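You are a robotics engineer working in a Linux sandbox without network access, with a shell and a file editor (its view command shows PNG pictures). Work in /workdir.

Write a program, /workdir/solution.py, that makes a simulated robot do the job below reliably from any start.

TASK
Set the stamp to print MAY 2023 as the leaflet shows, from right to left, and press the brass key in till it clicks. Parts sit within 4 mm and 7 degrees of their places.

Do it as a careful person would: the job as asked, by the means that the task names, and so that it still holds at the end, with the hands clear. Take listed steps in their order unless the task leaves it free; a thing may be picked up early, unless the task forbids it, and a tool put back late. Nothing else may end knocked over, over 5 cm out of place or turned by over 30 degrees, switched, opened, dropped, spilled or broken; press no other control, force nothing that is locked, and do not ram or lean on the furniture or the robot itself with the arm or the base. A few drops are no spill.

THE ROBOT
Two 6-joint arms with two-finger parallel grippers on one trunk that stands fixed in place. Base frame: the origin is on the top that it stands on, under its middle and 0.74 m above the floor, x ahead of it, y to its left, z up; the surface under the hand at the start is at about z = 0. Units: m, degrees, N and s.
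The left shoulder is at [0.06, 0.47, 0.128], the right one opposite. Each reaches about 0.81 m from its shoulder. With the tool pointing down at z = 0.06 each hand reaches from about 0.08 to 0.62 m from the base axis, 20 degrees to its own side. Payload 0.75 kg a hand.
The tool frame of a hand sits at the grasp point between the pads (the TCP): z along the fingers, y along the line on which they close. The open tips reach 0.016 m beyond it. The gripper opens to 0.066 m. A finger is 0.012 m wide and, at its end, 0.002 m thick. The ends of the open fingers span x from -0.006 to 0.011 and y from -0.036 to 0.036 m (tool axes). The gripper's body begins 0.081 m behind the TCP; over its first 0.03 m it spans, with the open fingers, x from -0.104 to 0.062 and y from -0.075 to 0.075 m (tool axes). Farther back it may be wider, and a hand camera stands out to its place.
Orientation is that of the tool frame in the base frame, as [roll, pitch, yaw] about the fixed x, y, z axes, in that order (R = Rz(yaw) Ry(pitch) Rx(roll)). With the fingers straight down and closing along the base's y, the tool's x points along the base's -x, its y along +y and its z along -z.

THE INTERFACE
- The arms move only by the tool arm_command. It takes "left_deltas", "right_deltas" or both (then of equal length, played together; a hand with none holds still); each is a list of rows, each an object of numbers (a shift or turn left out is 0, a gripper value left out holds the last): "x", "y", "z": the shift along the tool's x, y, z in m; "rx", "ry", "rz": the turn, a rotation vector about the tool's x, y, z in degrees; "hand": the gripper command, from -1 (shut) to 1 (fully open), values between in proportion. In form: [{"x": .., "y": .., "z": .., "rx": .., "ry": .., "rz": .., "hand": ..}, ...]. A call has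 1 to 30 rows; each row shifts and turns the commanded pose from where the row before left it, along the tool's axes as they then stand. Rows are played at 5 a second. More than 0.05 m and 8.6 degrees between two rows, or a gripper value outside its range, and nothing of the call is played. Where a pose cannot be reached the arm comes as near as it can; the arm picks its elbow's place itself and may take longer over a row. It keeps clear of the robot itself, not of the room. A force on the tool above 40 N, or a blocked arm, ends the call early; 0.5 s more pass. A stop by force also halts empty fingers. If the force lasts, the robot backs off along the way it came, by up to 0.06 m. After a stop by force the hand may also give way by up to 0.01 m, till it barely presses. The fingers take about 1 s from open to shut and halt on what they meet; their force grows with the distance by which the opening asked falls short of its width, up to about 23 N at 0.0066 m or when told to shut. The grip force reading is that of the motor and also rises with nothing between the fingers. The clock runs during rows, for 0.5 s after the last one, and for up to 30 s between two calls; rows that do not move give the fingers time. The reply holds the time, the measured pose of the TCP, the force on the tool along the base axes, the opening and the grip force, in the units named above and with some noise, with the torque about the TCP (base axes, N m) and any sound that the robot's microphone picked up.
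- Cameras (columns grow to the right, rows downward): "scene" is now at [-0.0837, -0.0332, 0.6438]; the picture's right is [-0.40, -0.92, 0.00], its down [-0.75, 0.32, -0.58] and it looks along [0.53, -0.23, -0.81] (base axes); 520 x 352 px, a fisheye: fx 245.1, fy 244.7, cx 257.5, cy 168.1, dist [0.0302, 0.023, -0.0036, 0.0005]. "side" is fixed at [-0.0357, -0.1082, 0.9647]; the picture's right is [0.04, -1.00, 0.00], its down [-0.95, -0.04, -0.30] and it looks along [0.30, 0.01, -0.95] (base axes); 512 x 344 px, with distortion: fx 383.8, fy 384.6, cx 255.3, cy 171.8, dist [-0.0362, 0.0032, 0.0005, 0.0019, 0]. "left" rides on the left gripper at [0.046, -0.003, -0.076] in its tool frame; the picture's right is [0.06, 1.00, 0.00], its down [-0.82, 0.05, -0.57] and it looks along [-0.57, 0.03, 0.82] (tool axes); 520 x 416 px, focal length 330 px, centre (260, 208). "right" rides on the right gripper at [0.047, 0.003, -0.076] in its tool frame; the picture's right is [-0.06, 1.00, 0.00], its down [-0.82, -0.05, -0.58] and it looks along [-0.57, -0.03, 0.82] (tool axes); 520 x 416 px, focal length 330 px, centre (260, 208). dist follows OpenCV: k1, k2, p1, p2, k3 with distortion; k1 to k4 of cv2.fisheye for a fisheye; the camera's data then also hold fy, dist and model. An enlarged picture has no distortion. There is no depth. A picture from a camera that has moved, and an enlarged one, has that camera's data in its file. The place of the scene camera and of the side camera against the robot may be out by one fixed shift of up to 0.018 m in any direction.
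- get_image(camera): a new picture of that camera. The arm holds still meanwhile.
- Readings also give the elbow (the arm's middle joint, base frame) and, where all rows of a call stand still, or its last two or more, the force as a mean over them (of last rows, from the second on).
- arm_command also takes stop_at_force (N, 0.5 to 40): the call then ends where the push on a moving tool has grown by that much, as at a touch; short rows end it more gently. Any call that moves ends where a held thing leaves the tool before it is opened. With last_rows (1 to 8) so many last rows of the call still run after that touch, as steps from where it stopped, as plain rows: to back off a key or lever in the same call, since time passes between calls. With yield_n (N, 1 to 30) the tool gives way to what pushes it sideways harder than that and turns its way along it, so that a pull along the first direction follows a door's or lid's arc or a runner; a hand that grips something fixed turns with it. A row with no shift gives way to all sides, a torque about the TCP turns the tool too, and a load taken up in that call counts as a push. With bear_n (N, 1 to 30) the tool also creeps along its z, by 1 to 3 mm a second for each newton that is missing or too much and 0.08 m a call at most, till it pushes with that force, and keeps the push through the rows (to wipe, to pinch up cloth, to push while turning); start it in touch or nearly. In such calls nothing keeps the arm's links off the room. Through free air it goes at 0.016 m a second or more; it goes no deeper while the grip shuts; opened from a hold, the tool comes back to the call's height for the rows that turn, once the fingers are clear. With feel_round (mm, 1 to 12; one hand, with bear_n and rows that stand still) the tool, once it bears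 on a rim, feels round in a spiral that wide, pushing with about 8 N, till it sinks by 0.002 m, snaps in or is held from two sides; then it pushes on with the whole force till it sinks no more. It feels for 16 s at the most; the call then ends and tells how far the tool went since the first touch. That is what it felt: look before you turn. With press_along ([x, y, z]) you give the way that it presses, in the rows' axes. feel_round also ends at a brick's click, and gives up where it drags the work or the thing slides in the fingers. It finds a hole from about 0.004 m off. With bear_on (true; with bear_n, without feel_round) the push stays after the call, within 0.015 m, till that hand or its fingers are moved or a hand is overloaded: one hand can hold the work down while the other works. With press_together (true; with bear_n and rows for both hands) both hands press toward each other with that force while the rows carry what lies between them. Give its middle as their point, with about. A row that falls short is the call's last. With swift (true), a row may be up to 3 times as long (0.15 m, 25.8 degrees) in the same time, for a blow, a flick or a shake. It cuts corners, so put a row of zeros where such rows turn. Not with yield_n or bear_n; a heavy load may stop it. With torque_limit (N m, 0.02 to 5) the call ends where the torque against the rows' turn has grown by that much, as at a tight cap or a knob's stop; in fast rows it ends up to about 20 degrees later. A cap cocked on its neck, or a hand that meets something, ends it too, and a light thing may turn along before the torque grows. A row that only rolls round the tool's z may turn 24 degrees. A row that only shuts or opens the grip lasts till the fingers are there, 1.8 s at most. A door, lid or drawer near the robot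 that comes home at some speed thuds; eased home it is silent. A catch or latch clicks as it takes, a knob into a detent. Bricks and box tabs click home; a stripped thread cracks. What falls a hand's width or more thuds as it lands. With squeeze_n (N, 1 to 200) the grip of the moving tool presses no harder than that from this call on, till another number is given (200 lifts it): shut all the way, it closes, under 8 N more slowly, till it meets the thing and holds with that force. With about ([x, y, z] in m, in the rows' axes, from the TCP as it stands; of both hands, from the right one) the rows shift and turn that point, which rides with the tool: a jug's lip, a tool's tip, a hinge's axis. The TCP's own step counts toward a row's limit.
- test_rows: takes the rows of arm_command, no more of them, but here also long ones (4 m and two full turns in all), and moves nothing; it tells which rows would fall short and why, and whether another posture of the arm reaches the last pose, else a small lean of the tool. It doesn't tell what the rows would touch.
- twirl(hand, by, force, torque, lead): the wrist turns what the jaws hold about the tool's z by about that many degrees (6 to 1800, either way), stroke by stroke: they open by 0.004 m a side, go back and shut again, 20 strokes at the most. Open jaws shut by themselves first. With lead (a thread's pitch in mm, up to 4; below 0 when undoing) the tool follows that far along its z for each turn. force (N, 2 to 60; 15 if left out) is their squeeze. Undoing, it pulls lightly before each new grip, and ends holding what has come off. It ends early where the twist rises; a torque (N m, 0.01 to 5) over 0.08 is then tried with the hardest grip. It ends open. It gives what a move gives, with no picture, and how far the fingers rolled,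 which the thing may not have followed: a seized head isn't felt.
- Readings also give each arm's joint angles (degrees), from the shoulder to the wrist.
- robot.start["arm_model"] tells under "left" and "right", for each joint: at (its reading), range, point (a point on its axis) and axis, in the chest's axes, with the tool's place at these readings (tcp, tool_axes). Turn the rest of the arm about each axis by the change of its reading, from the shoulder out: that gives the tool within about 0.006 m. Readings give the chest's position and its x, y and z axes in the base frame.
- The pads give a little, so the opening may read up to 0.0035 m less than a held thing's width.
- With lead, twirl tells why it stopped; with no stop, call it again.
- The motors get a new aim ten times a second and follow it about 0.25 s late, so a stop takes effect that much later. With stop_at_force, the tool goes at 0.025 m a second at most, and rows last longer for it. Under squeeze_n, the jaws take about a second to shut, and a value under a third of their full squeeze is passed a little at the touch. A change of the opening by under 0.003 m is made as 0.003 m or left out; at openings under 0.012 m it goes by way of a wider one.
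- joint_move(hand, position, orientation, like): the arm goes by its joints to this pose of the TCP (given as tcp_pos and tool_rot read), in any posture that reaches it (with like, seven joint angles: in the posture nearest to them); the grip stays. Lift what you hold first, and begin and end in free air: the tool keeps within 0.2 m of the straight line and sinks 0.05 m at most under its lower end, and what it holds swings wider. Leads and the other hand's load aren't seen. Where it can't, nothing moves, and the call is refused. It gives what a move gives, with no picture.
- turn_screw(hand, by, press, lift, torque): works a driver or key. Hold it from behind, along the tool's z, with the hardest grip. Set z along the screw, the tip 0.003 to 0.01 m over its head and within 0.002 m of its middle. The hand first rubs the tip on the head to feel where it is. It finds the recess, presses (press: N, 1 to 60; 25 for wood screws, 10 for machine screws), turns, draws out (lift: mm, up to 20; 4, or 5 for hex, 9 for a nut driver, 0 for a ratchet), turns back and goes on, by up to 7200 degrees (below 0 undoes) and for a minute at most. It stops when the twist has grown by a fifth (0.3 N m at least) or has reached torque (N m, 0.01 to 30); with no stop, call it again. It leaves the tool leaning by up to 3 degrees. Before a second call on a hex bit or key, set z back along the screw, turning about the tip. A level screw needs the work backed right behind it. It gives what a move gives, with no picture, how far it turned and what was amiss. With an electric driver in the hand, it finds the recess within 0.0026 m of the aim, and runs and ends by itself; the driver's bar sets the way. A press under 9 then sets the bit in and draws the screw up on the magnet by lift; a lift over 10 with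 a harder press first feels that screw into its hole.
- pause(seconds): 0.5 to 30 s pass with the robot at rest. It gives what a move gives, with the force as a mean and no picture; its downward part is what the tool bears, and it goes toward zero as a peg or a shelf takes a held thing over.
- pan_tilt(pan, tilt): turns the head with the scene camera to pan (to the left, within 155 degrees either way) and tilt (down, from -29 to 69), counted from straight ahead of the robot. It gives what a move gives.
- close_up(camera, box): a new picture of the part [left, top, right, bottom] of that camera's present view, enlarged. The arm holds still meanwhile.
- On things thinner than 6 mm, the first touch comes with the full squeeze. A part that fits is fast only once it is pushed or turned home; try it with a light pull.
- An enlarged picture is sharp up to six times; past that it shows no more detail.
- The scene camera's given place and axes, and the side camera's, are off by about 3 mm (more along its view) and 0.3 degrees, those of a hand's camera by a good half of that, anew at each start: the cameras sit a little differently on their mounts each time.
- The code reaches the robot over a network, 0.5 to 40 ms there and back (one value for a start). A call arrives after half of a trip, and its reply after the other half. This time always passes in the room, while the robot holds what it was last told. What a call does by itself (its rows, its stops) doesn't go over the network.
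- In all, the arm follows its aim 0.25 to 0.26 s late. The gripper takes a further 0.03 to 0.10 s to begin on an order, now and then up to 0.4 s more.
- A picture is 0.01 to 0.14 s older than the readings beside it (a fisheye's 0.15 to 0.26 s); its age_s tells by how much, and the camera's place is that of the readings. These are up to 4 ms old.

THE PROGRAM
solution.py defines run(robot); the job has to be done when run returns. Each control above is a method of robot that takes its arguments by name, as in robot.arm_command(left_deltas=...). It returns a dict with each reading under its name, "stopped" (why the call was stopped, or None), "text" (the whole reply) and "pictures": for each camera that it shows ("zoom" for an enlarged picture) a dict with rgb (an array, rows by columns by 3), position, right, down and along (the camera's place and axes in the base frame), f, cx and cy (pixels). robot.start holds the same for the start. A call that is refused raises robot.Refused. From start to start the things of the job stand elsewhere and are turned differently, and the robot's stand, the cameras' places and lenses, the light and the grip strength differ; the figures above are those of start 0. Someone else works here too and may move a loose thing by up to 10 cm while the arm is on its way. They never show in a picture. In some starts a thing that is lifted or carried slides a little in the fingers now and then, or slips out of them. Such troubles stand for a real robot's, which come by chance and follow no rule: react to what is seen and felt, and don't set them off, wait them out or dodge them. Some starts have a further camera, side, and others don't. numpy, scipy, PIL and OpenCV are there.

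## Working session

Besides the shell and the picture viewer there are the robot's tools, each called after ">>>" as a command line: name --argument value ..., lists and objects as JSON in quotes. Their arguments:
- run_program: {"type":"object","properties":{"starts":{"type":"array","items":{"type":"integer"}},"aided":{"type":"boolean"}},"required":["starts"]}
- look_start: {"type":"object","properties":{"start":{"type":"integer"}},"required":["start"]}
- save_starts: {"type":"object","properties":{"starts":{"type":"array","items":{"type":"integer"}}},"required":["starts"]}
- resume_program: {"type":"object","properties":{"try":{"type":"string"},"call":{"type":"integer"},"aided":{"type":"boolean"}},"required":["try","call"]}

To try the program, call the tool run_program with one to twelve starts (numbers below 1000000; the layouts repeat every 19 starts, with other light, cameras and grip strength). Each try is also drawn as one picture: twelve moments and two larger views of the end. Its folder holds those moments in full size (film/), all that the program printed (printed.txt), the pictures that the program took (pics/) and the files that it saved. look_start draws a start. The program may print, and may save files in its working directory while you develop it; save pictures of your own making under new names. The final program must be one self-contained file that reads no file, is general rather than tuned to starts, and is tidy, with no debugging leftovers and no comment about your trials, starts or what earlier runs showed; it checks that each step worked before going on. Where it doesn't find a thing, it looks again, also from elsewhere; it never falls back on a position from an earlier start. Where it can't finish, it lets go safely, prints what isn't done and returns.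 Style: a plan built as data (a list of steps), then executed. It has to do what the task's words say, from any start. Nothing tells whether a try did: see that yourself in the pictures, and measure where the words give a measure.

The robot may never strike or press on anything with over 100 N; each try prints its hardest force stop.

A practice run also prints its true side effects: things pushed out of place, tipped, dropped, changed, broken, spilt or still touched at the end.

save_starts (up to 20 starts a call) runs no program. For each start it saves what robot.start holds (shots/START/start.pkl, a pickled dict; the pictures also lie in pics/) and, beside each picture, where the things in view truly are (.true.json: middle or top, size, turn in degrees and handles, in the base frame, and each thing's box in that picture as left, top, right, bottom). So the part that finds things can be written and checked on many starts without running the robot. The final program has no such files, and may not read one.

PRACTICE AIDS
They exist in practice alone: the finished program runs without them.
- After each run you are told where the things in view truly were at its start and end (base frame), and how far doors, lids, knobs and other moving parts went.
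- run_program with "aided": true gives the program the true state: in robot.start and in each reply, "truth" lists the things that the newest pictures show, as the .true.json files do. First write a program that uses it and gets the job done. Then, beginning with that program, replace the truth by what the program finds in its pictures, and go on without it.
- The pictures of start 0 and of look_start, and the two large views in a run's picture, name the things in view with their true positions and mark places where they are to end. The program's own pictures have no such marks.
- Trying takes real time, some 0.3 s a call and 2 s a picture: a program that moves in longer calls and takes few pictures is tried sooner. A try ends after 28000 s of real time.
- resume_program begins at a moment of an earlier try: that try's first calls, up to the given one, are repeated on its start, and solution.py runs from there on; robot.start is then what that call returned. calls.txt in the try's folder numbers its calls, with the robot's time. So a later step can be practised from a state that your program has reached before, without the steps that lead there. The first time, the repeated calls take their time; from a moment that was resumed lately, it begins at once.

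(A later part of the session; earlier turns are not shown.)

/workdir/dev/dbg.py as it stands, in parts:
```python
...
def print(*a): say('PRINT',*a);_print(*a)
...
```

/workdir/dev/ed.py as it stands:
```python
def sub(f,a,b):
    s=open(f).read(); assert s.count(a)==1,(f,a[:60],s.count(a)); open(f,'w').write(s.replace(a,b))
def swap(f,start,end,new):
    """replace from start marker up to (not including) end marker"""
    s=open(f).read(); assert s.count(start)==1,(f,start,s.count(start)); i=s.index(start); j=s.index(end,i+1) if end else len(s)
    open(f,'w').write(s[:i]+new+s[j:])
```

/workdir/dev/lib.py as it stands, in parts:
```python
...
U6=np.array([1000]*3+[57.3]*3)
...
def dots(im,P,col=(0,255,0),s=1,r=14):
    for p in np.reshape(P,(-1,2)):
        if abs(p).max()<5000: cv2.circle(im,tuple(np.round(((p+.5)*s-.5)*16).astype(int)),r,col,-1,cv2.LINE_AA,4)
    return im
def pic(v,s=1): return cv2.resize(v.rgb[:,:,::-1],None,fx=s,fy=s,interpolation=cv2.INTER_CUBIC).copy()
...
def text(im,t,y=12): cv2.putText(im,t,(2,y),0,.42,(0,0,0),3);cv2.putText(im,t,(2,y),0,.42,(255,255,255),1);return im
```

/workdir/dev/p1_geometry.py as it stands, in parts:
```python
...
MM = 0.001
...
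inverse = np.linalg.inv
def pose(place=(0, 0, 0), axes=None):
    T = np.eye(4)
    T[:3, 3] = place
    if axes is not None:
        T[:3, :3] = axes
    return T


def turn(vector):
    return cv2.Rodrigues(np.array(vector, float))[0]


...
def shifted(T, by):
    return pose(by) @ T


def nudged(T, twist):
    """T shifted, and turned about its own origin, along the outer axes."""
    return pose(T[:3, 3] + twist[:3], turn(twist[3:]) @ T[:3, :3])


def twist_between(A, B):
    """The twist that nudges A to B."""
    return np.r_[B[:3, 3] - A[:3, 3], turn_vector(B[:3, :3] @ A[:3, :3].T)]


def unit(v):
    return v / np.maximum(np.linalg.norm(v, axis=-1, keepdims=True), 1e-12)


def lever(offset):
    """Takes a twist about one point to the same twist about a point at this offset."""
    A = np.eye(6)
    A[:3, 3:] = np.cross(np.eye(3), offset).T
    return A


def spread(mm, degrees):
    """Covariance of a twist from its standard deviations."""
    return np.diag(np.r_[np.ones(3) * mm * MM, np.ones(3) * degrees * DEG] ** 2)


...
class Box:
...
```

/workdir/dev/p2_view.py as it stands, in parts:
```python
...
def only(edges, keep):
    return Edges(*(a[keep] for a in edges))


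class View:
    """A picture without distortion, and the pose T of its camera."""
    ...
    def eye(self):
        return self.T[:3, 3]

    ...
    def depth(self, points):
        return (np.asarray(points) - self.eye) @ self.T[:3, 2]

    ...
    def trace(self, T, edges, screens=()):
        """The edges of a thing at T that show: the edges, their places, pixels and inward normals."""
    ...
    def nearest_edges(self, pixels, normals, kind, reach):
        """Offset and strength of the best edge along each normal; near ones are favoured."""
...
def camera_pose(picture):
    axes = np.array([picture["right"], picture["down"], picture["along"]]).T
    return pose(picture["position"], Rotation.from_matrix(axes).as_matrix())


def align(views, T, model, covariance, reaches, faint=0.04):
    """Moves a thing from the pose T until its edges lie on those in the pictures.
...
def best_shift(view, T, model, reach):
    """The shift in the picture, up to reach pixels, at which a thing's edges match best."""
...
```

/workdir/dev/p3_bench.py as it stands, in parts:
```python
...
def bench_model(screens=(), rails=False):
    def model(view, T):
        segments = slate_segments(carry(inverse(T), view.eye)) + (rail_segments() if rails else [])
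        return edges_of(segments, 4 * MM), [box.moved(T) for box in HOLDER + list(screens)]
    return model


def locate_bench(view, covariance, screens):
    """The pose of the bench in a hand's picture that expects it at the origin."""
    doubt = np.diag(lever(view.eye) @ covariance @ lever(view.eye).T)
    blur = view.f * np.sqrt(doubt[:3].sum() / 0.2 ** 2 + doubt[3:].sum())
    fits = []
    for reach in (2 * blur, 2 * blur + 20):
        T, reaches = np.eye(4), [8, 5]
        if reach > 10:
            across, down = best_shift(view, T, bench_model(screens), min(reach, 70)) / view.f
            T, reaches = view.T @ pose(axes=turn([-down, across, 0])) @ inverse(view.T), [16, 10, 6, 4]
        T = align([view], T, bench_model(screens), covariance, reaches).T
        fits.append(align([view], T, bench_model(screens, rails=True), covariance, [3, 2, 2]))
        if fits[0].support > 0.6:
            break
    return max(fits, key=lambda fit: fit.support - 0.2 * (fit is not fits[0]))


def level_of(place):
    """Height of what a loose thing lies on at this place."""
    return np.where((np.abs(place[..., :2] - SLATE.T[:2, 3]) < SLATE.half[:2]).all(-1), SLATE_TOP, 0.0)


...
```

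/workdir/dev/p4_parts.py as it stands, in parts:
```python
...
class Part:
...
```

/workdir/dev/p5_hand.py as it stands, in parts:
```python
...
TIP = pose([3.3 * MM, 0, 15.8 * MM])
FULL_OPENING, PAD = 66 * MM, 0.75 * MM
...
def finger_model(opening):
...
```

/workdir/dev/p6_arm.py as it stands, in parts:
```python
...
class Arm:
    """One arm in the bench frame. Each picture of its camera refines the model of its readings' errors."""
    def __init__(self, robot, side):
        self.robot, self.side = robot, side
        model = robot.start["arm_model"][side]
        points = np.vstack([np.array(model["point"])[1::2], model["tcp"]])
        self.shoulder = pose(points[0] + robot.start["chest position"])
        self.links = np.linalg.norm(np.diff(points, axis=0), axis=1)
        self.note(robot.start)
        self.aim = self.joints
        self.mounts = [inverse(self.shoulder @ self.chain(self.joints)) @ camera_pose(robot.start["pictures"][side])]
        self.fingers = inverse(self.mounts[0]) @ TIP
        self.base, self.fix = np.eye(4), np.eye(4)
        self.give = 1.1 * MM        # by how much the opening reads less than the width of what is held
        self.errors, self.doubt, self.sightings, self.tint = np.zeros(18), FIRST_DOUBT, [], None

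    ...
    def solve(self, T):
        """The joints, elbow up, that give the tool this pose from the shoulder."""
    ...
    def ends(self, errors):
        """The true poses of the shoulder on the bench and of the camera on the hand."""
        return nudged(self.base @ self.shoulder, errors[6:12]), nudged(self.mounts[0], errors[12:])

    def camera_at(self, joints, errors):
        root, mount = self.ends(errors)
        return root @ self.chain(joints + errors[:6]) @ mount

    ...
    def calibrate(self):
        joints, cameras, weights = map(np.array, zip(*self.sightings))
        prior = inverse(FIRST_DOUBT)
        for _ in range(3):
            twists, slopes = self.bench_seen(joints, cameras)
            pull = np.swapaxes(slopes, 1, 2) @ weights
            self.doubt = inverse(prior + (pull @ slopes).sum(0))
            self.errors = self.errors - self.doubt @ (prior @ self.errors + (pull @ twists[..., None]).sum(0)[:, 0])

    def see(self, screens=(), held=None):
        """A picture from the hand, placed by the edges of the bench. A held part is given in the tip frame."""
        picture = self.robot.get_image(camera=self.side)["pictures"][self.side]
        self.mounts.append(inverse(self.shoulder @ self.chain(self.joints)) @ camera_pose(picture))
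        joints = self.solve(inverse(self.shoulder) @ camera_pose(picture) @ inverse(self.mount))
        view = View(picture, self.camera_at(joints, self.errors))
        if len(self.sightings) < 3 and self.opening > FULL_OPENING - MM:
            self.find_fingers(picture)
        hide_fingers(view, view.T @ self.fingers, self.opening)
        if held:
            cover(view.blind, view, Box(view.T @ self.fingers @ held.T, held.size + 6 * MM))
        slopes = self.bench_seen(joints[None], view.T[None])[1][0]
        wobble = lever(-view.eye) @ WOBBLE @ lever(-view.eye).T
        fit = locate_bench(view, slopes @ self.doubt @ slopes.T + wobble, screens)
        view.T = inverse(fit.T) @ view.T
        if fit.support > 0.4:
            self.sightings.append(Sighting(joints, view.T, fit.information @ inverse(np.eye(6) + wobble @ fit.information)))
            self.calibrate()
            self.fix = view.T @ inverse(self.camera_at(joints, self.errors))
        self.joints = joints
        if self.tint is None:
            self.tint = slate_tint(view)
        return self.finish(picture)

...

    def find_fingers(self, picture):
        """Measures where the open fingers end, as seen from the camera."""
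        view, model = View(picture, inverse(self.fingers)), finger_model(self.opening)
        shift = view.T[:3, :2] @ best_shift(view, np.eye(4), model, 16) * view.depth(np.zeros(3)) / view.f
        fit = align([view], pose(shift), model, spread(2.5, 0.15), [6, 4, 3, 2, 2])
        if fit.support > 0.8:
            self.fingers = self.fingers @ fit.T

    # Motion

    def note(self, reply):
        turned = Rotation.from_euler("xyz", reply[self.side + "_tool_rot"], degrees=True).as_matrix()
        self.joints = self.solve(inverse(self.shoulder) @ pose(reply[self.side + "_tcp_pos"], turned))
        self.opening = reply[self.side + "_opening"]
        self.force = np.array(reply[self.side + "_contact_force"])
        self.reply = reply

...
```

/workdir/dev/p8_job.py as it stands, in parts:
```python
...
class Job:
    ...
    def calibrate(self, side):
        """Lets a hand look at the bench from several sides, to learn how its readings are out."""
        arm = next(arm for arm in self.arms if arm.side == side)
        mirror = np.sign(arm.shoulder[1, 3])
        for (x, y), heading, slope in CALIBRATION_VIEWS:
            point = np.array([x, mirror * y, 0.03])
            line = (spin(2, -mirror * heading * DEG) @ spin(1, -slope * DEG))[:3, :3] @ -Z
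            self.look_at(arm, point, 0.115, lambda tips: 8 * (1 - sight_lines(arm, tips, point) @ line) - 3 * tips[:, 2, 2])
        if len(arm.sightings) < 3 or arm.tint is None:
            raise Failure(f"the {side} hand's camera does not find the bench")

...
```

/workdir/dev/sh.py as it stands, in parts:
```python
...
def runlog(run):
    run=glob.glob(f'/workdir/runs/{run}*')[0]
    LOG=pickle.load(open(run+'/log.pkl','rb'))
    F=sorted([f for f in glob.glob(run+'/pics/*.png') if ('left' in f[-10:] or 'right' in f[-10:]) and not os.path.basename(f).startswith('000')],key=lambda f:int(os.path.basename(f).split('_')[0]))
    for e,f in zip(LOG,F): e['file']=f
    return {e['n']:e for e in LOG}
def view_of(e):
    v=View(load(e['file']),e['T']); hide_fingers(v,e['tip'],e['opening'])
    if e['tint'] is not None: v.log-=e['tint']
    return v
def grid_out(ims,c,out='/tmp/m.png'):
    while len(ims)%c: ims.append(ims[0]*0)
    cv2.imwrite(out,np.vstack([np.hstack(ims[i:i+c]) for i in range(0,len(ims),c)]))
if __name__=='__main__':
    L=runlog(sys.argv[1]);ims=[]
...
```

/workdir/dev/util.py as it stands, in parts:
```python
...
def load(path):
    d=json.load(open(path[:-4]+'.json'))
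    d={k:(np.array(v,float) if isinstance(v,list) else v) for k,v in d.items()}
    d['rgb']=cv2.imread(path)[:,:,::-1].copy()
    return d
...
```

```bash
cd /workdir; grep -h TEXT runs/023*/dbg.txt | cut -c1-200 | head -20; for s in 12 8 15; do echo == $s; tail -28 runs/023_start$s/dbg.txt | grep -v PRINT | cut -c1-150 | awk 'NR<=9 || NR%3==0'; done
```

```text
[1356s #1133] TEXT stops so far: 1, the hardest at 40 N ['stopped', 'text', 't', 'head pan, tilt', 'stops so far', 'stopped in row 1 (right hand)', 'truth', 'pictures']
[1357s #1134] TEXT stops so far: 1, the hardest at 40 N ['stopped', 'text', 't', 'head pan, tilt', 'stops so far', 'truth', 'pictures']
[1358s #1135] TEXT stops so far: 1, the hardest at 40 N ['stopped', 'text', 't', 'head pan, tilt', 'stops so far', 'truth', 'pictures']
[685s #569] TEXT stops so far: 1, the hardest at 40 N ['stopped', 'text', 't', 'head pan, tilt', 'stops so far', 'stopped in row 2 (right hand)', 'truth', 'pictures']
[686s #570] TEXT stops so far: 1, the hardest at 40 N ['stopped', 'text', 't', 'head pan, tilt', 'stops so far', 'truth', 'pictures']
[687s #571] TEXT stops so far: 1, the hardest at 40 N ['stopped', 'text', 't', 'head pan, tilt', 'stops so far', 'truth', 'pictures']
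[704s #548] TEXT stops so far: 1, the hardest at 40 N ['stopped', 'text', 't', 'head pan, tilt', 'stops so far', 'stopped in row 3 (left hand)', 'truth', 'pictures']
[705s #549] TEXT stops so far: 1, the hardest at 40 N ['stopped', 'text', 't', 'head pan, tilt', 'stops so far', 'truth', 'pictures']
[706s #550] TEXT stops so far: 1, the hardest at 40 N ['stopped', 'text', 't', 'head pan, tilt', 'stops so far', 'truth', 'pictures']
[571s #507] TEXT stops so far: 1, the hardest at 42 N ['stopped', 'text', 't', 'head pan, tilt', 'stops so far', 'stopped in row 1 (left hand)', 'truth', 'pictures']
[572s #508] TEXT stops so far: 1, the hardest at 42 N ['stopped', 'text', 't', 'head pan, tilt', 'stops so far', 'truth', 'pictures']
[573s #509] TEXT stops so far: 1, the hardest at 42 N ['stopped', 'text', 't', 'head pan, tilt', 'stops so far', 'truth', 'pictures']
== 12
[602s #500] inspect right key -> key 0.38 up [-0.  0. -1.] [  -0.9 -131.9   24.5] moved [-0.9 -1.9 -0. ] {} ERR [ 0.1 -0.9 -0.5] tilt 180
[617s #509]   shut right 0.019 28.3
[619s #512]   held key 0.31>0.33 slid [-0.   0.  -0.3 -1. ] at [  -5.1 -136.5   88.7] lean -2 ERR [-0.1 -0.5 -0.3] tilt 177
[629s #517]   held key 0.33>0.36 slid [-0.  -0.1  0.5  0.4] at [ 0.8 65.8 79.9] lean 1 ERR [-0.2  0.8 -0.1] tilt 179
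[633s #521]   held key 0.36>0.38 slid [0.  0.2 0.1 0.4] at [-1.2 59.8 58.5] lean 0 ERR [-0.2  0.8 -0.5] tilt 180
[638s #527]   settle False 6 [ 0.4  0.5 -3.6 -0.1  0.3 -0.2]
[642s #531]   held key 0.38>0.32 slid [-0.  -0.1 -0.1 -0.2] at [-0.2 57.9 51.1] lean 0 ERR [-0.2  0.9 -0.9] tilt 180
[646s #534]   held key 0.32>0.38 slid [0.  0.  0.2 0.2] at [ 0.7 59.9 59.8] lean 0 ERR [ 0.7  0.9 -1.2] tilt 180
[652s #540]   settle False 6 [ 0.1 -1.   0.7  0.3  0.  -0.1]
[664s #550] CHECK key 0.71 [-0.3  0.3  0.   0.  -0.  -0.2] ERR [ 0.7  0.4 -0.5] tilt 180
[676s #561]   bear [-0.5  0.5 -0.9 -0.  -0.1  0.1] F [ -6.1 -11.    7.6]
[679s #564]   bear [-0.6  0.1 -1.   0.3  0.2  0. ] F [-0.3  1.2 17.6]
[682s #567]   bear [-0.5 -0.1 -1.  -0.3  0.1  0.2] F [-6.5 -9.8 22.2]
[685s #569] TEXT stops so far: 1, the hardest at 40 N ['stopped', 'text', 't', 'head pan, tilt', 'stops so far', 'stopped in row 2 (right hand)', 'tru
== 8
[428s #382] inspect right 3 -> 3 0.93 up [0. 0. 1.] [-75.5  22.3  26.4] moved [ 0.1  0.5 -0. ] {'J': -0.32} ERR [-0.5  0.3 -0. ] tilt 0
[440s #393]   shut right 0.0189 33.2
[442s #396]   held 3 0.64>0.63 slid [-0.1  0.   0.4  0.2] at [-75.4  20.5  86.9] lean 14 ERR [-0.4  0.5 -0.5] tilt 2
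[447s #401]   held 3 0.63>0.72 slid [ 0.1 -0.3 -0.2  0.3] at [ 0.2 52.3 82.2] lean 15 ERR [-0.8  0.3 -0.2] tilt 0
[449s #404]   held 3 0.72>0.75 slid [-0.   0.1  0.1 -0.1] at [ 0.6 50.4 62.8] lean 15 ERR [-0.4  0.4 -0.6] tilt 0
[453s #409]   held 3 0.75>0.69 slid [ 0.1  0.  -0.5 -0.2] at [ 0.5 48.2 46.6] lean 15 ERR [-0.5  0.2  0.2] tilt 1
[460s #413]   held 3 0.69>0.72 slid [-0.1 -0.   0.5 -0.5] at [-0.2 44.1 46.1] lean 16 ERR [-0.2 -0.9 -0.3] tilt 1
[463s #417] CHECK 3 1.14 [ 0.1  0.2 -0.  -0.  -0.   0.2] ERR [ 0.1 -0.8 -0. ] tilt 0
[472s #422] inspect right key -> key 0.63 up [ 0. -1. -0.] [ 128.7 -180.2   21. ] moved [-0.1 -0.4 -0. ] {} ERR [ 0.7 -1.2 -0. ] tilt 90
[495s #441]   held key 0.08>0.40 slid [ 0.1 -0.   0.1 -1.2] at [91.5  1.7 47.4] lean -54 ERR [-0.5 -0.3 -0.6] tilt 179
[528s #466]   held key 0.30>0.47 slid [ 0.   0.1  0.2 -0.8] at [ 91.9   0.3 100.4] lean -5 ERR [-0.1 -0.7 -0.6] tilt 179
[543s #480]   settle False 6 [ 0.1  0.7  0.8 -0.1 -0.   0. ]
[557s #491] CHECK key 0.52 [ 0.2 -0.   0.   0.   0.  -0.2] ERR [ 0.2 -1.  -0.5] tilt 180
[571s #507] TEXT stops so far: 1, the hardest at 42 N ['stopped', 'text', 't', 'head pan, tilt', 'stops so far', 'stopped in row 1 (left hand)', 'trut
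== 15
[555s #430] CHECK 3 1.05 [ 0.2  0.3 -0.  -0.1  0.   0. ] ERR [ 0.2  0.3 -0. ] tilt 0
[567s #436] inspect right key -> key 0.72 up [ 0. -1.  0.] [135.2 -41.2  21. ] moved [ 0.7 -0.3 -0. ] {} ERR [ 1.2 -0.2 -0. ] tilt 90
[581s #448]   shut right 0.0188 33.2
[583s #451]   held key 0.14>0.18 slid [-0.  -0.  -0.6  0.5] at [134.2 -42.8  92.1] lean -1 ERR [0.2 0.2 0.1] tilt 91
[595s #457]   held key 0.18>0.40 slid [-0.   0.1  0.   0.6] at [90.4  0.4 46.2] lean 0 ERR [ 0.4 -0.6  0.2] tilt 90
[611s #468] inspect left key -> key 0.7 up [-0. -1. -0.] [90.   0.4 21. ] moved [-0.   0.4 -0. ] {} ERR [-0.  -0.6 -0. ] tilt 90
[623s #478]   shut left 0.0188 33.1
[625s #481]   held key 0.32>0.14 slid [-0.2  0.  -0.2 -0.2] at [88.   3.6 80.3] lean -48 ERR [-1.  -0.4  0.3] tilt 88
[634s #486]   held key 0.14>0.17 slid [ 0.1  0.  -0.1  1. ] at [ 49.7 138.9  48.5] lean 40 ERR [ 0.7  1.9 -0.5] tilt 0
[660s #508]   held key 0.26>0.32 slid [-0.6  0.   1.2 -1.7] at [ 47.5 138.1  83.7] lean -3 ERR [ 0.5 -0.9 -1.3] tilt 3
[676s #522]   held key 0.43>0.31 slid [-0.   0.6 -0.3 -0.4] at [ 0.7 58.6 44.2] lean -5 ERR [-0.3 -0.4 -1.8] tilt 0
[688s #533]   shut left 0.0 25.8
[701s #546]   bear [ 0.6 -0.6  6.5 -0.2 -0.1 -0.1] F [-0.5  1.4 28.5]
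[704s #548] TEXT stops so far: 1, the hardest at 40 N ['stopped', 'text', 't', 'head pan, tilt', 'stops so far', 'stopped in row 3 (left hand)', 'trut
```

```bash
cd /workdir; awk -F'#' '{split($2,a,"]"); if (a[1]>=508) print}' runs/023_start15/dbg.txt | grep -v 'PRINT\|TEXT' | cut -c1-150; cd dev; python3 sh.py 023_start15 513 517 522 528 531 537
```

```text
[660s #508]   held key 0.26>0.32 slid [-0.6  0.   1.2 -1.7] at [ 47.5 138.1  83.7] lean -3 ERR [ 0.5 -0.9 -1.3] tilt 3
[668s #513]   held key 0.32>0.35 slid [ 0.   0.3 -0.   0.9] at [-0.7 63.4 81.8] lean -3 ERR [-0.7 -0.6 -1.2] tilt 1
[671s #516]   held key 0.35>0.43 slid [0.  0.4 0.2 0.5] at [-1.3 60.7 60.5] lean -4 ERR [-0.3 -0.3 -1.5] tilt 1
[676s #522]   held key 0.43>0.31 slid [-0.   0.6 -0.3 -0.4] at [ 0.7 58.6 44.2] lean -5 ERR [-0.3 -0.4 -1.8] tilt 0
[683s #526]   held key 0.31>0.33 slid [ 0.   0.1 -0.  -0.2] at [ 0.8 57.7 44.2] lean -4 ERR [-0.2 -0.3 -1.8] tilt 1
[686s #530] CHECK key 0.11 [ 0.1 -0.2  0.  -0.   0.   0. ] ERR [ 0.1 -1.1 -1.5] tilt 0
[688s #533]   shut left 0.0 25.8
[697s #543]   settle True 7 [-0.5  0.7 -3.   0.5  0.4 -0.1]
[700s #545]   bear [ 0.5 -0.6  6.7 -0.3 -0.1 -0.1] F [-4.9 10.6 21.8]
[701s #546]   bear [ 0.6 -0.6  6.5 -0.2 -0.1 -0.1] F [-0.5  1.4 28.5]
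[702s #547]   bear [ 0.6  1.7  6.5  0.2  0.2 -0. ] F [-1.8  4.9 27.7]
[704s #548] STOPPED stopped in row 3 (left hand): the force on the tool passed its limit at 40 N (the readings are from after the stop); the commanded
```

View /tmp/m.png

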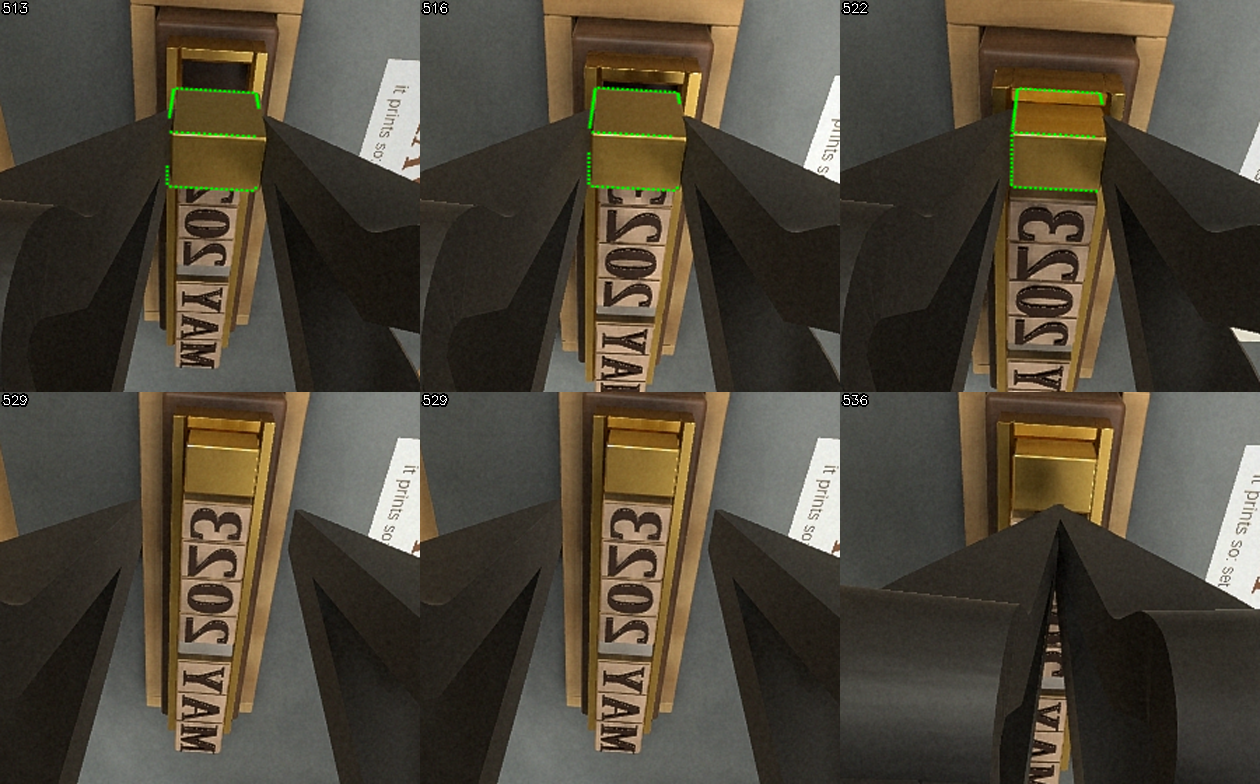

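```bash
cd /workdir; grep -h calibrated runs/023*/dbg.txt | cut -c1-150; grep 'bear' runs/023_start8/dbg.txt | head -3;  grep 'bear' runs/023_start0/dbg.txt | head -12; grep 'inspect\|CHECK\|PRINT' runs/023_start0/dbg.txt | cut -c1-150
```

```text
[35s #33] calibrated left [-0.   0.6 -0.1  1.7  1.6 -2.4] [-1.   3.1  0.4  0.  -0.4 -0. ] [ 1.   1.  -0.7  0.3  0.1 -0. ]
[66s #53] calibrated right [ 1.3 -1.3  1.3 -0.8 -1.8  2.4] [ 2.5  2.9 -2.6 -0.4 -0.4  0.1] [ 1.  -1.4  0.2  0.3 -0.  -0.2]
[38s #33] calibrated left [-0.2  0.3  0.3  1.8  0.6 -1.3] [-9.5 -0.8 -0.   0.1 -0.4 -0. ] [-0.6 -1.4  0.9  0.3  0.   0. ]
[72s #54] calibrated right [-0.2  0.1 -0.6  1.5 -0.5  1.1] [-13.1  -0.2  -1.3   0.4   0.3  -0. ] [-0.4  1.2  5.   0.2 -0.1 -0. ]
[34s #32] calibrated left [-0.9  0.1 -0.2  2.9  0.9 -0.1] [ -2.3 -12.7  -0.7   0.2   0.1  -0. ] [0. 0. 0. 0. 0. 0.]
[68s #53] calibrated right [-0.9 -1.   0.6  2.5 -1.2  4.5] [ -9.  -11.1   1.3  -0.4   0.2  -0. ] [-0.6 -0.3  2.9  0.3 -0.1  0. ]
[32s #32] calibrated left [-0.1  0.3 -0.2  0.  -0.1  5.1] [ 7.6 -3.6  0.1 -0.2  0.  -0. ] [0. 0. 0. 0. 0. 0.]
[64s #52] calibrated right [ 0.4  0.8 -0.4 -1.5 -0.3  1. ] [ 4.8 -4.2 -1.1  0.4 -0.3  0. ] [ 1.7  1.1  2.1  0.2  0.  -0.1]
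[92s #66] inspect right M -> M 1.58 up [ 0. -0.  1.] [-68.5  75.1  26.5] moved [-1.  -5.9  0.1] {} ERR [-1.5 -5.9  0.1] tilt 0
[130s #107] CHECK M 1.66 [-0.4 -0.5 -0.  -0.   0.  -0.1] ERR [-0.4 -3.  -0. ] tilt 0
[138s #112] inspect right A -> A 1.24 up [-0. -0.  1.] [ 68.9 124.4  26.4] moved [-0.1 -3.6  0.1] {} ERR [-0.1 -3.6  0. ] tilt 0
[180s #152] CHECK A -0.53 [-0.1 -0.2 -0.  -0.  -0.  -2.9] ERR [-0.1 -0.1 -0. ] tilt 0
[190s #158] inspect right Y -> Y 1.05 up [0. 0. 1.] [-47.2   0.6  26.4] moved [ 0.  -3.6  0. ] {} ERR [-0.2 -3.4  0. ] tilt 0
[231s #193] CHECK Y 1.26 [-0.4 -0.9  0.  -0.1  0.  -0.1] ERR [-0.4 -2.9  0. ] tilt 0
[242s #199] inspect right key -> spacer 0.82 up [-0. -1. -0.] [157.8  40.7   4.5] moved [ 5.6 -0.2 -2.5] {} ERR [ 1.8  0.7 -0.5] tilt 90
[284s #233] inspect right spacer -> spacer 0.67 up [ 0. -1.  0.] [  -0.6 -132.5   18.5] moved [-0.6 -2.5 -0. ] {} ERR [-0.6 -4.5 -0.5] tilt 90
[325s #260] inspect right spacer -> spacer 0.6 up [-0. -0. -1.] [  -0.3 -131.1   24.5] moved [-0.3 -1.1 -0. ] {} ERR [-0.3 -4.1 -0.5] tilt 180
[369s #291] CHECK spacer 0.48 [-0.2 -1.3  0.  -0.   0.  -0.4] ERR [-0.2 -2.8 -0.5] tilt 180
[378s #296] inspect left 2 -> 2 0.78 up [-0. -0.  1.] [-114.2  173.5   12.4] moved [0.6 1.1 0. ] {} ERR [-0.2  1.5  0. ] tilt 0
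[410s #323] inspect left 2 -> 2 0.87 up [-0.  0.  1.] [128.2 193.4  26.4] moved [-0.1 -0.1  0. ] {} ERR [0.2 0.4 0. ] tilt 0
[446s #355] CHECK 2 0.83 [ 0.2 -0.2 -0.  -0.  -0.   0.1] ERR [ 0.2 -0.2 -0. ] tilt 0
[457s #361] inspect right 0 -> 0 0.82 up [ 0. -0.  1.] [ -20.1 -312.6   12.4] moved [ 1.5 -1.6 -0. ] {} ERR [ 0.9 -1.6 -0. ] tilt 0
[490s #394] CHECK 0 1.17 [-0.5 -1.5 -0.  -0.1  0.   0.5] ERR [-0.5 -2.5 -0. ] tilt 0
[496s #399] inspect right 2 -> 2 0.97 up [0. 0. 1.] [-60.6 137.5  26.4] moved [-0.6 -2.5 -0. ] {} ERR [-0.6 -2.5 -0. ] tilt 0
[538s #441] CHECK 2 0.79 [-0.2 -1.   0.   0.  -0.   2.3] ERR [-0.2 -2.   0. ] tilt 0
[549s #447] inspect right 3 -> 3 0.97 up [-0. -0.  1.] [91.3  6.8 26.4] moved [-0.1 -0.4 -0. ] {'J': -0.3} ERR [ 0.3 -0.2 -0. ] tilt 0
[632s #508] CHECK 3 1.09 [-0.5 -1.6  0.  -0.   0.  -0.2] ERR [-0.5 -3.5  0. ] tilt 0
[641s #513] inspect right key -> key 0.58 up [ 0. -1.  0.] [ 151.5 -136.7    7. ] moved [-0.4 -1.9 -0. ] {} ERR [ 0.5 -2.7 -0. ] tilt 90
[679s #543] inspect right key -> key 0.64 up [-0.  0. -1.] [90.2 -2.  24.5] moved [ 0.2 -2.  -0. ] {} ERR [ 0.2 -3.  -0.5] tilt 0
[868s #710] PRINT the key is not where it was; looking again
[888s #725] inspect left key -> key 0.74 up [-0. -1.  0.] [77.8  0.8 21. ] moved [-0.1  0.8 -0. ] {} ERR [-0.2 -0.2 -0. ] tilt 90
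[945s #764] inspect right key -> key 0.73 up [ 0. -0.  1.] [90.  -2.1 24.5] moved [ 0.  -2.1 -0. ] {} ERR [ 0.  -2.1 -0.5] tilt 0
[1150s #949] PRINT the key is not where it was; looking again
[1169s #963] inspect right key -> key 0.59 up [ 0. -1.  0.] [ 90.3 -11.9  21. ] moved [-0.1 -0.5 -0. ] {'spacer': -0.25} ERR [ 0.3  0.1 -0. ] tilt 90
[1207s #993] inspect right key -> key 0.63 up [-0. -0. -1.] [89.8 -0.1 24.5] moved [-0.2 -0.1 -0. ] {} ERR [-0.2 -2.1 -0.5] tilt 0
[1341s #1117] CHECK key -0.04 [ 0.4  0.8  0.  -0.   0.   0.8] ERR [ 0.4 -1.2 -9.5] tilt 16
[1358s #1135] PRINT Stopped: the right arm was stopped: stopped in row 1 (right hand): the force on the tool passed its limit at 40 N (the readings ar
[1358s #1135] PRINT sim 1358 calls 1135 real 2508 cpu 248
```

```bash
cd /workdir/dev; cat > f1.py <<'E'
from sh import *
import pickle
ims=[]
for run in sys.argv[1:]:
    L=runlog(run)
    for side in ('left','right'):
        E=[e for e in L.values() if e['side']==side][:6]
        out=[]
        for k,e in enumerate(E):
            p=load(e['file'])
            cam=camera_pose(p)
            F=inverse(pose([.046,-.003,-.076] if side=='left' else [.047,.003,-.076],Rotation.from_matrix(np.array([[.06,1,0],[-.82,.05,-.57],[-.57,.03,.82]] if side=='left' else [[-.06,1,0],[-.82,-.05,-.58],[-.57,-.03,.82]]).T).as_matrix()))@TIP
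            view, model = View(p, inverse(F)), finger_model(e['opening'])
            shift = view.T[:3, :2] @ best_shift(view, np.eye(4), model, 16) * view.depth(np.zeros(3)) / view.f
            fit = align([view], pose(shift), model, spread(2.5, 0.15), [6, 4, 3, 2, 2])
            out.append(f'{fit.support:.2f}{(fit.T[:3,3]*1e3).round(1)}')
            if k==0:
                im=pic(view,1);dots(im,view.trace(fit.T,*model(view,fit.T))[2],r=7);ims.append(text(im[90:300],run+side))
        print(run,side,*out)
grid_out(ims,2)
E
python3 f1.py 023_start15 023_start8 023_start0
```

```text
023_start15 left 0.97[-4.3  1.   5.1] 0.72[-3.2 -0.1  1.5] 0.75[-4.2  1.2  4.7] 0.85[-4.2  1.1  4.7] 0.74[-3.4  0.1  2.1] 0.69[-3.5  0.2  2.4]
023_start15 right 0.99[-0.9  0.5  2.5] 0.99[-1.   0.5  2.6] 0.92[-0.9  0.4  2.7] 1.00[-0.9  0.5  2.5] 0.99[-0.9  0.4  2.5] 1.00[-0.9  0.4  2.4]
023_start8 left 0.70[-2.  -0.8  4.4] 0.72[-2.  -0.7  4.5] 0.72[-2.  -0.8  4.6] 0.99[-2.7 -0.1  6.7] 0.72[-2.  -0.7  4.6] 0.64[-1.8 -0.8  3.8]
023_start8 right 1.00[-0.9  2.1  1.7] 0.97[-0.9  2.1  1.6] 0.93[-0.9  2.   1.5] 1.00[-0.9  2.1  1.7] 1.00[-0.9  2.   1.6] 0.89[-0.9  2.   1.4]
023_start0 left 0.97[-0.4  0.3 -0.1] 0.98[-0.5  0.3 -0.1] 0.90[-0.4  0.3 -0.1] 0.99[-0.4  0.3 -0.3] 0.99[-0.4  0.4 -0.3] 0.94[-0.4  0.4 -0.5]
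023_start0 right 1.00[1.1 1.5 1.1] 0.97[1.1 1.4 1.1] 0.96[1.1 1.4 1.2] 1.00[1.1 1.5 1. ] 0.99[1.1 1.4 1. ] 0.99[1.1 1.4 0.8]
```

View /tmp/m.png

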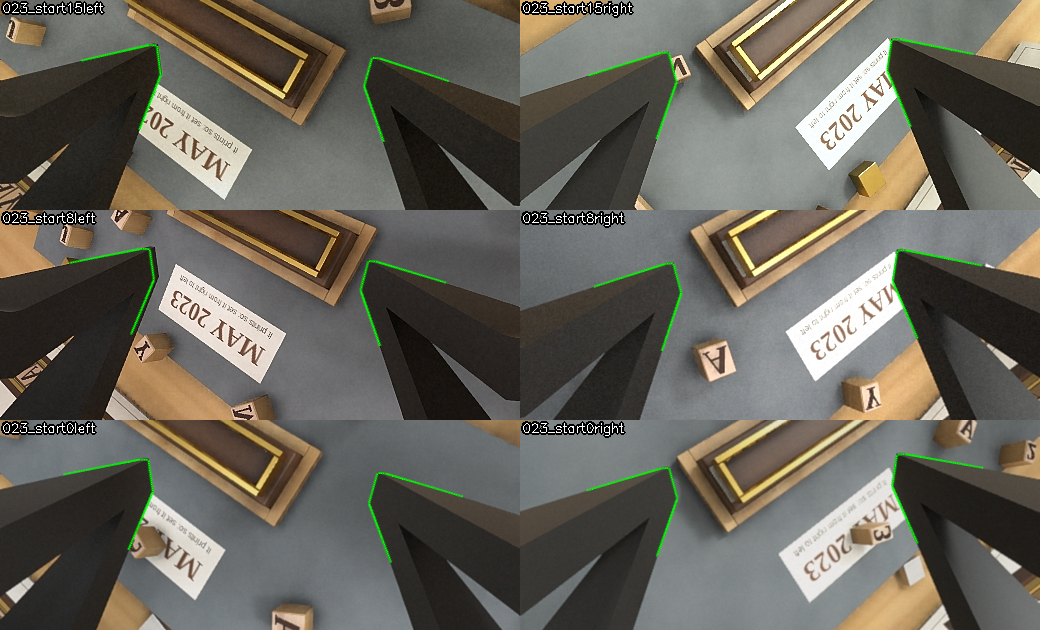

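```bash
cd /workdir/dev; grep 'locate' ../runs/023_start0/dbg.txt | cut -c1-100 | head -24; cat > b1.py <<'E'
from sh import *
L=runlog(sys.argv[1]);ims=[]
for a in sys.argv[2:]:
    e=L[min(L,key=lambda n:abs(n-int(a)))]; v=view_of(e); im=pic(v,1)
    ed,pts,px,nr=v.trace(np.eye(4),*bench_model([Box(T,2*h) for T,h in e['screens']],rails=True)(v,np.eye(4)))
    dots(im,px,r=12);ims.append(text(im,str(e['n'])))
grid_out(ims,int(os.environ.get('C',3)))
E
python3 b1.py 023_start0 36 40 47 65 106 111
```

```text
[8s #16]   locate 0.95 [-2.4  2.7 -5.   3.   1.2  0.3]
[19s #23]   locate 0.93 [ 0.2  2.6 -1.1  0.1  0.2 -0.1]
[42s #37]   locate 0.77 [-5.1 -3.2 -4.3 -1.4 -0.9 -1.5]
[44s #40]   locate 0.73 [-1.1 -0.3  2.1  1.5  0.3  0.7]
[50s #43]   locate 0.92 [-4.3  5.8 -3.8  1.1  0.5 -1.2]
[52s #46]   locate 1.0 [-1.7  2.6  0.9 -0.4  0.4 -0.2]
[66s #53]   locate 0.75 [-2.9  1.8  0.1 -0.4  0.4  0.2]
[112s #90]   locate 0.41 [ 0.  -0.3  0.   0.6 -0.7  0.5]
[116s #94]   locate 0.5 [ 0.4 -0.2  0.2  0.6 -0.8  0.5]
[120s #99]   locate 0.49 [ 0.7 -0.1  0.3  0.6 -0.7  0.5]
[124s #103]   locate 0.6 [ 0.8  0.3 -1.2  0.2 -0.1  0. ]
[297s #244]   locate 0.6 [ 0.2  0.1  0.8 -0.1 -0.2 -0. ]
[559s #457]   locate 0.57 [-0.2  0.  -0.9 -0.  -0.1 -0. ]
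[601s #486]   locate 0.54 [-0.7  0.4 -0.2  0.1  0.1  0. ]
[1184s #976]   locate 0.57 [-0.5  0.1 -0.1  0.1  0.   0. ]
```

View /tmp/m.png

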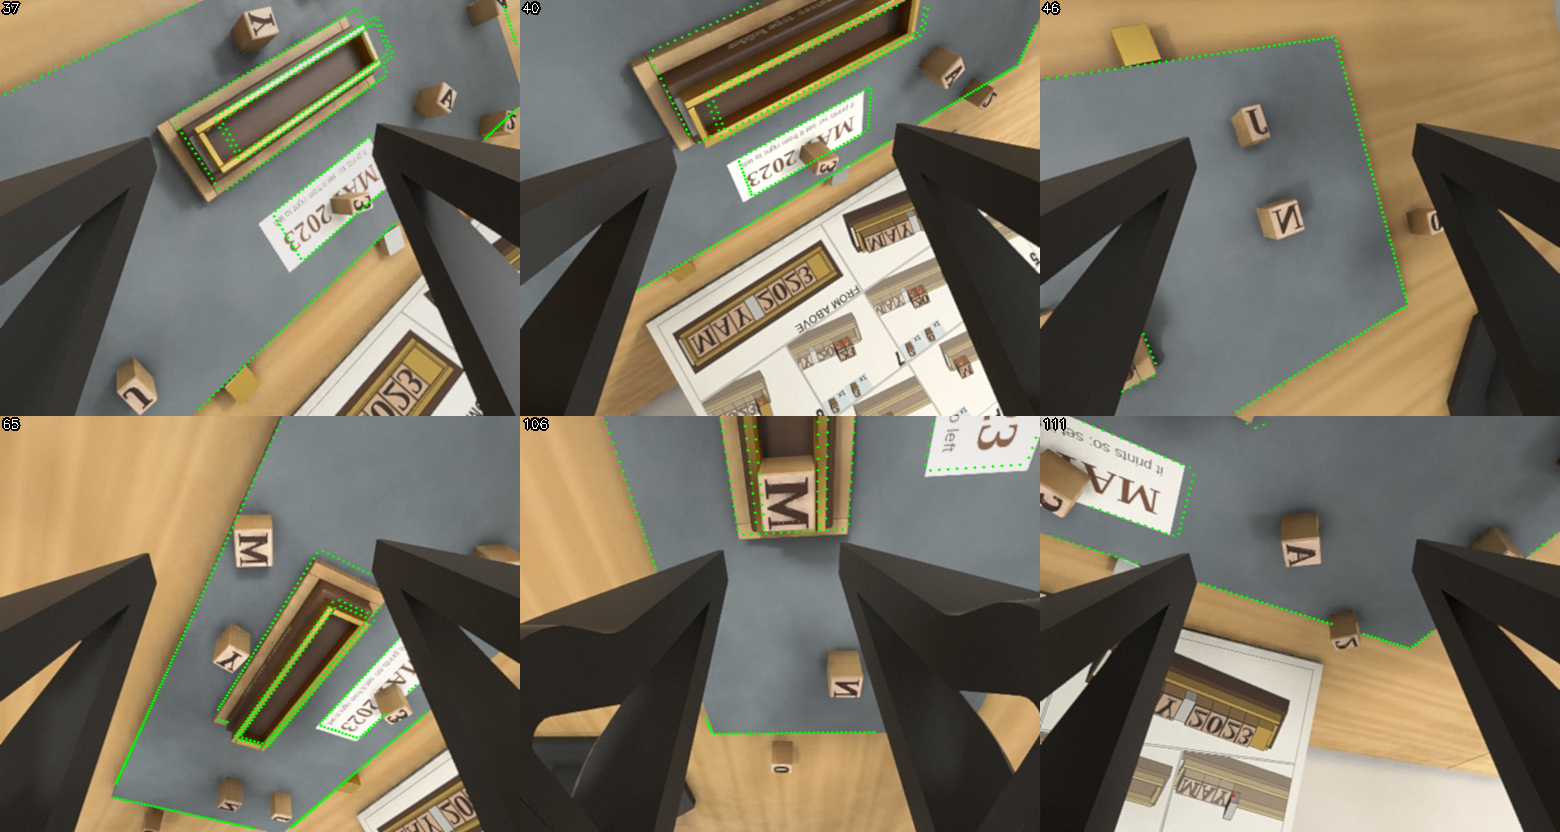

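```bash
cd /workdir/dev; python3 - <<'E'
from ed import *
swap('p3_bench.py','def locate_bench(','def level_of(','''def best_along(view, T, model, doubt):
    """The bench slid along its length, on which its long edges are silent, to where its short edges match best."""
    edges, screens = model(view, T)
    edges = only(edges, np.abs(edges.along[:, 0]) > 0.5)

    def merit(y):
        shown, _, pixels, normals = view.trace(T @ pose(y * Y), edges, screens)
        if len(pixels) == 0:
            return 0.0
        contrast = view.contrast(pixels, normals, shown.kind, np.array([-1.0, 0, 1])).max(1)
        return np.minimum(contrast / 0.15, 1).sum() - 0.5 * (y / doubt) ** 2
    return T @ pose(max(np.linspace(-3, 3, 2 * round(4 * doubt / MM) + 1) * doubt, key=merit) * Y)


def locate_bench(view, covariance, screens):
    """The pose of the bench in a hand's picture that expects it at the origin."""
    doubt = np.diag(lever(view.eye) @ covariance @ lever(view.eye).T)
    blur = view.f * np.sqrt(doubt[:3].sum() / 0.2 ** 2 + doubt[3:].sum())
    coarse, fine, fits = bench_model(screens), bench_model(screens, rails=True), []
    for reach in (2 * blur, 2 * blur + 20):
        T, reaches = np.eye(4), [8, 5]
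        if reach > 10:
            across, down = best_shift(view, T, coarse, min(reach, 70)) / view.f
            T, reaches = view.T @ pose(axes=turn([-down, across, 0])) @ inverse(view.T), [16, 10, 6, 4]
        T = align([view], T, coarse, covariance, reaches).T
        T = best_along(view, T, fine, 1 * MM + 1.5 * np.sqrt(covariance[1, 1]))
        fits.append(align([view], T, fine, covariance, [3, 2, 2]))
        if fits[0].support > 0.6:
            break
    return max(fits, key=lambda fit: fit.support - 0.2 * (fit is not fits[0]))


''')
swap('p6_arm.py','    def find_fingers(','    # Motion','''    def find_fingers(self, picture):
        """Measures where the open fingers end, as seen from the camera."""
        view, model, fits = View(picture, inverse(self.fingers)), finger_model(self.opening), []
        for farther in np.arange(-10, 11, 2.5) * MM:
            T = pose(farther * unit(-view.eye))
            shift = view.T[:3, :2] @ best_shift(view, T, model, 20) * view.depth(T[:3, 3]) / view.f
            fits.append(align([view], shifted(T, shift), model, spread(2.5, 0.1), [4, 3, 2, 2]))
        fit = max(fits, key=lambda fit: fit.support)
        if fit.support > max(self.fingers_seen, 0.85):
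            self.fingers, self.fingers_seen = self.fingers @ fit.T, fit.support

''')
sub('p6_arm.py','self.fingers = inverse(self.mounts[0]) @ TIP','self.fingers, self.fingers_seen = inverse(self.mounts[0]) @ TIP, 0.0')
sub('p6_arm.py','''        view = View(picture, self.camera_at(joints, self.errors))
        if len(self.sightings) < 3 and self.opening > FULL_OPENING - MM:
            self.find_fingers(picture)
''','''        if self.fingers_seen < 0.96 and self.opening > FULL_OPENING - MM:
            self.find_fingers(picture)
        view = View(picture, self.camera_at(joints, self.errors))
''')
sub('p6_arm.py','nudged(self.mounts[0], errors[12:])','nudged(TIP @ inverse(self.fingers), errors[12:])')
sub('p6_arm.py','''            pull = np.swapaxes(slopes, 1, 2) @ weights
''','''            misfit = twists[:, None] @ weights @ twists[..., None] * bool(round_)
            pull = np.swapaxes(slopes, 1, 2) @ weights / (1 + misfit / 20)
''')
sub('p6_arm.py','''        for _ in range(3):
            twists, slopes''','''        for round_ in range(5):
            twists, slopes''')
sub('p8_job.py','if len(arm.sightings) < 3 or arm.tint is None:','if len(arm.sightings) < 3 or arm.tint is None or not arm.fingers_seen:')
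sub('p8_job.py',"camera does not find the bench","camera does not find the bench and the fingers")
E
cat > r1.py <<'E'
# replay of the hand pictures through Arm.see, with a wrong first guess of the base
from sh import *
import lib
class Fake:
    def __init__(s,start): s.start=start
    def get_image(s,camera): return {'pictures':{camera:s.pic}}
def cross_support(v,screens):
    ed,sc=bench_model(screens,rails=True)(v,np.eye(4)); ed=only(ed,np.abs(ed.along[:,0])>.5)
    e,p,px,nr=v.trace(np.eye(4),ed,sc)
    if len(px)<6: return np.nan
    off,st=v.nearest_edges(px,nr,e.kind,2); return np.mean((st>.04)&(abs(off)<1.2))
def replay(run,side,off,count,verbose=False):
    L=[e for e in runlog(run).values() if e['side']==side][:count]
    st=pickle.load(open(f'/workdir/shots/{run.split("start")[1]}/start.pkl','rb'))
    R=Fake(st);arm=Arm(R,side);arm.base=pose(-L[-1]['holder']+off);out=[];V=[]
    for e in L:
        R.pic=load(e['file']);arm.opening=e['opening']
        arm.joints=arm.solve(inverse(arm.shoulder)@camera_pose(R.pic)@inverse(arm.mounts[0]))
        sc=[Box(T,2*h) for T,h in e['screens']];k=len(arm.sightings)
        v=arm.see(sc,e['held'] and Part(*e['held']));V.append((arm.joints,v.T))
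        out.append((cross_support(v,sc),len(arm.sightings)>k))
    res=np.array([twist_between(T,arm.camera_at(j,arm.errors))*U6 for j,T in V])
    return arm,out,res
if __name__=='__main__':
    rng=np.random.default_rng(int(os.environ.get('SEED',0)));n=int(os.environ.get('N',6))
    for run in sys.argv[1:]:
        for side in ('left','right'):
            for k in range(int(os.environ.get('K',3))):
                off=np.r_[unit(rng.normal(size=2))*rng.uniform(8,22)*MM,0]
                arm,out,res=replay(run,side,off,n)
                cs=np.array([o[0] for o in out])
                print(run,side,(off*1e3).round()[:2],'cross',cs.round(1) if n<10 else np.nanpercentile(cs,[0,5,25,50]),'used',sum(o[1] for o in out),'/',len(out),'res max',abs(res).max(0).round(1),'eye',(arm.errors[12:15]*1e3).round(1),round(arm.fingers_seen,2))
E
python3 r1.py 023_start0 023_start8 023_start12 023_start15
```

```text
023_start0 left [ 6. -6.] cross [0.9 0.9 0.8 1.  1.  1. ] used 6 / 6 res max [0.3 0.3 0.1 0.1 0.  0. ] eye [-0.2  0.2  0.3] 0.97
023_start0 left [  4. -20.] cross [0.9 0.9 0.8 1.  1.  1. ] used 6 / 6 res max [0.3 0.4 0.1 0.1 0.  0. ] eye [-0.2  0.2  0.3] 0.97
023_start0 left [13.  9.] cross [0.9 0.9 0.9 1.  1.  1. ] used 6 / 6 res max [0.3 0.9 0.1 0.2 0.1 0.1] eye [-0.1  0.2  0.3] 0.97
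023_start0 right [-7. -4.] cross [0.9 0.8 0.9 1.  1.  0.9] used 6 / 6 res max [0.4 0.2 0.4 0.1 0.2 0.1] eye [ 0.4 -0.3  1.2] 1.0
023_start0 right [-18.  -2.] cross [0.3 0.4 0.9 1.  1.  0.8] used 6 / 6 res max [14.2 19.6  7.6  5.   2.5  3.5] eye [1.  0.2 1.4] 1.0
023_start0 right [-13.  -9.] cross [0.9 0.8 0.9 1.  1.  0.9] used 6 / 6 res max [0.4 0.2 0.3 0.1 0.2 0.1] eye [ 0.5 -0.3  1.2] 1.0
023_start8 left [3. 8.] cross [1.  1.  1.  0.8 0.8 1. ] used 6 / 6 res max [0.3 1.4 0.4 0.2 0.1 0.1] eye [-1.1 -0.7 -0. ] 0.99
023_start8 left [15. -7.] cross [1.  1.  1.  0.8 0.8 1. ] used 6 / 6 res max [0.2 0.7 0.4 0.2 0.  0.1] eye [-1.1 -0.7 -0. ] 0.99
023_start8 left [22.  2.] cross [1.  1.  1.  0.8 0.8 1. ] used 6 / 6 res max [0.4 1.6 0.5 0.2 0.1 0.1] eye [-1.1 -0.7  0. ] 0.99
023_start8 right [-15.  -8.] cross [0.3 0.5 0.9 0.9 1.  0.8] used 6 / 6 res max [14.5 19.8  4.1  4.7  2.1  3.3] eye [-0.4  0.3  0.4] 1.0
023_start8 right [-10.  -2.] cross [0.9 0.9 0.9 1.  1.  0.8] used 6 / 6 res max [0.7 1.  0.9 0.2 0.3 0.1] eye [-1.   0.3  0.1] 1.0
023_start8 right [11.  5.] cross [0.9 0.9 0.9 1.  1.  0.8] used 6 / 6 res max [0.5 1.  0.7 0.2 0.2 0.1] eye [-0.9  0.3  0.1] 1.0
023_start12 left [-21.  -4.] cross [0.1 0.  0.9 1.  1.  0.9] used 4 / 6 res max [22.4  3.2  4.5  2.2  1.1  0.6] eye [ 0.1 -0.2 -0.5] 1.0
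023_start12 left [10. -8.] cross [0.9 0.9 0.9 0.9 1.  0.9] used 6 / 6 res max [0.7 0.4 0.7 0.1 0.1 0.1] eye [ 0.3 -0.3 -0.4] 1.0
023_start12 left [12.  7.] cross [0.9 0.9 0.9 0.9 1.  0.9] used 6 / 6 res max [0.7 0.4 0.8 0.1 0.2 0.1] eye [ 0.3 -0.3 -0.4] 1.0
023_start12 right [-4. 16.] cross [0.9 0.8 0.9 0.9 1.  0.8] used 6 / 6 res max [1.8 0.9 3.6 0.3 0.4 0.3] eye [ 0.4 -0.8  0.5] 1.0
023_start12 right [15. 11.] cross [0.9 0.9 0.9 0.9 1.  0.8] used 6 / 6 res max [0.6 0.4 0.3 0.1 0.1 0.1] eye [ 0.4 -0.7  0.4] 1.0
023_start12 right [-9. -0.] cross [0.9 0.9 0.9 0.9 1.  0.8] used 6 / 6 res max [0.5 0.4 0.3 0.1 0.1 0.1] eye [ 0.4 -0.7  0.4] 1.0
023_start15 left [-14.   4.] cross [1.  1.  0.9 0.9 1.  1. ] used 6 / 6 res max [0.2 0.5 0.3 0.1 0.1 0.1] eye [ 0.  -0.8 -0.2] 0.96
023_start15 left [ 4. -8.] cross [1.  1.  0.9 0.9 1.  1. ] used 6 / 6 res max [0.2 0.5 0.3 0.1 0.1 0.2] eye [ 0.  -0.8 -0.2] 0.96
023_start15 left [-3. -9.] cross [1.  1.  0.9 0.9 1.  1. ] used 6 / 6 res max [0.3 0.4 0.2 0.1 0.1 0.2] eye [ 0.  -0.8 -0.1] 0.96
023_start15 right [-15.  10.] cross [1.  1.  0.9 0.9 1.  0.9] used 6 / 6 res max [0.6 0.5 0.4 0.  0.1 0.1] eye [-0.4 -0.9  1.1] 0.99
023_start15 right [10.  8.] cross [1.  1.  0.9 0.9 1.  0.9] used 6 / 6 res max [0.7 0.5 0.8 0.1 0.1 0.2] eye [-0.4 -1.   1.2] 0.99
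023_start15 right [-21.   0.] cross [1.  1.  0.9 0.9 1.  0.9] used 6 / 6 res max [0.6 0.4 0.4 0.  0.1 0. ] eye [-0.4 -0.9  1.1] 0.99
```

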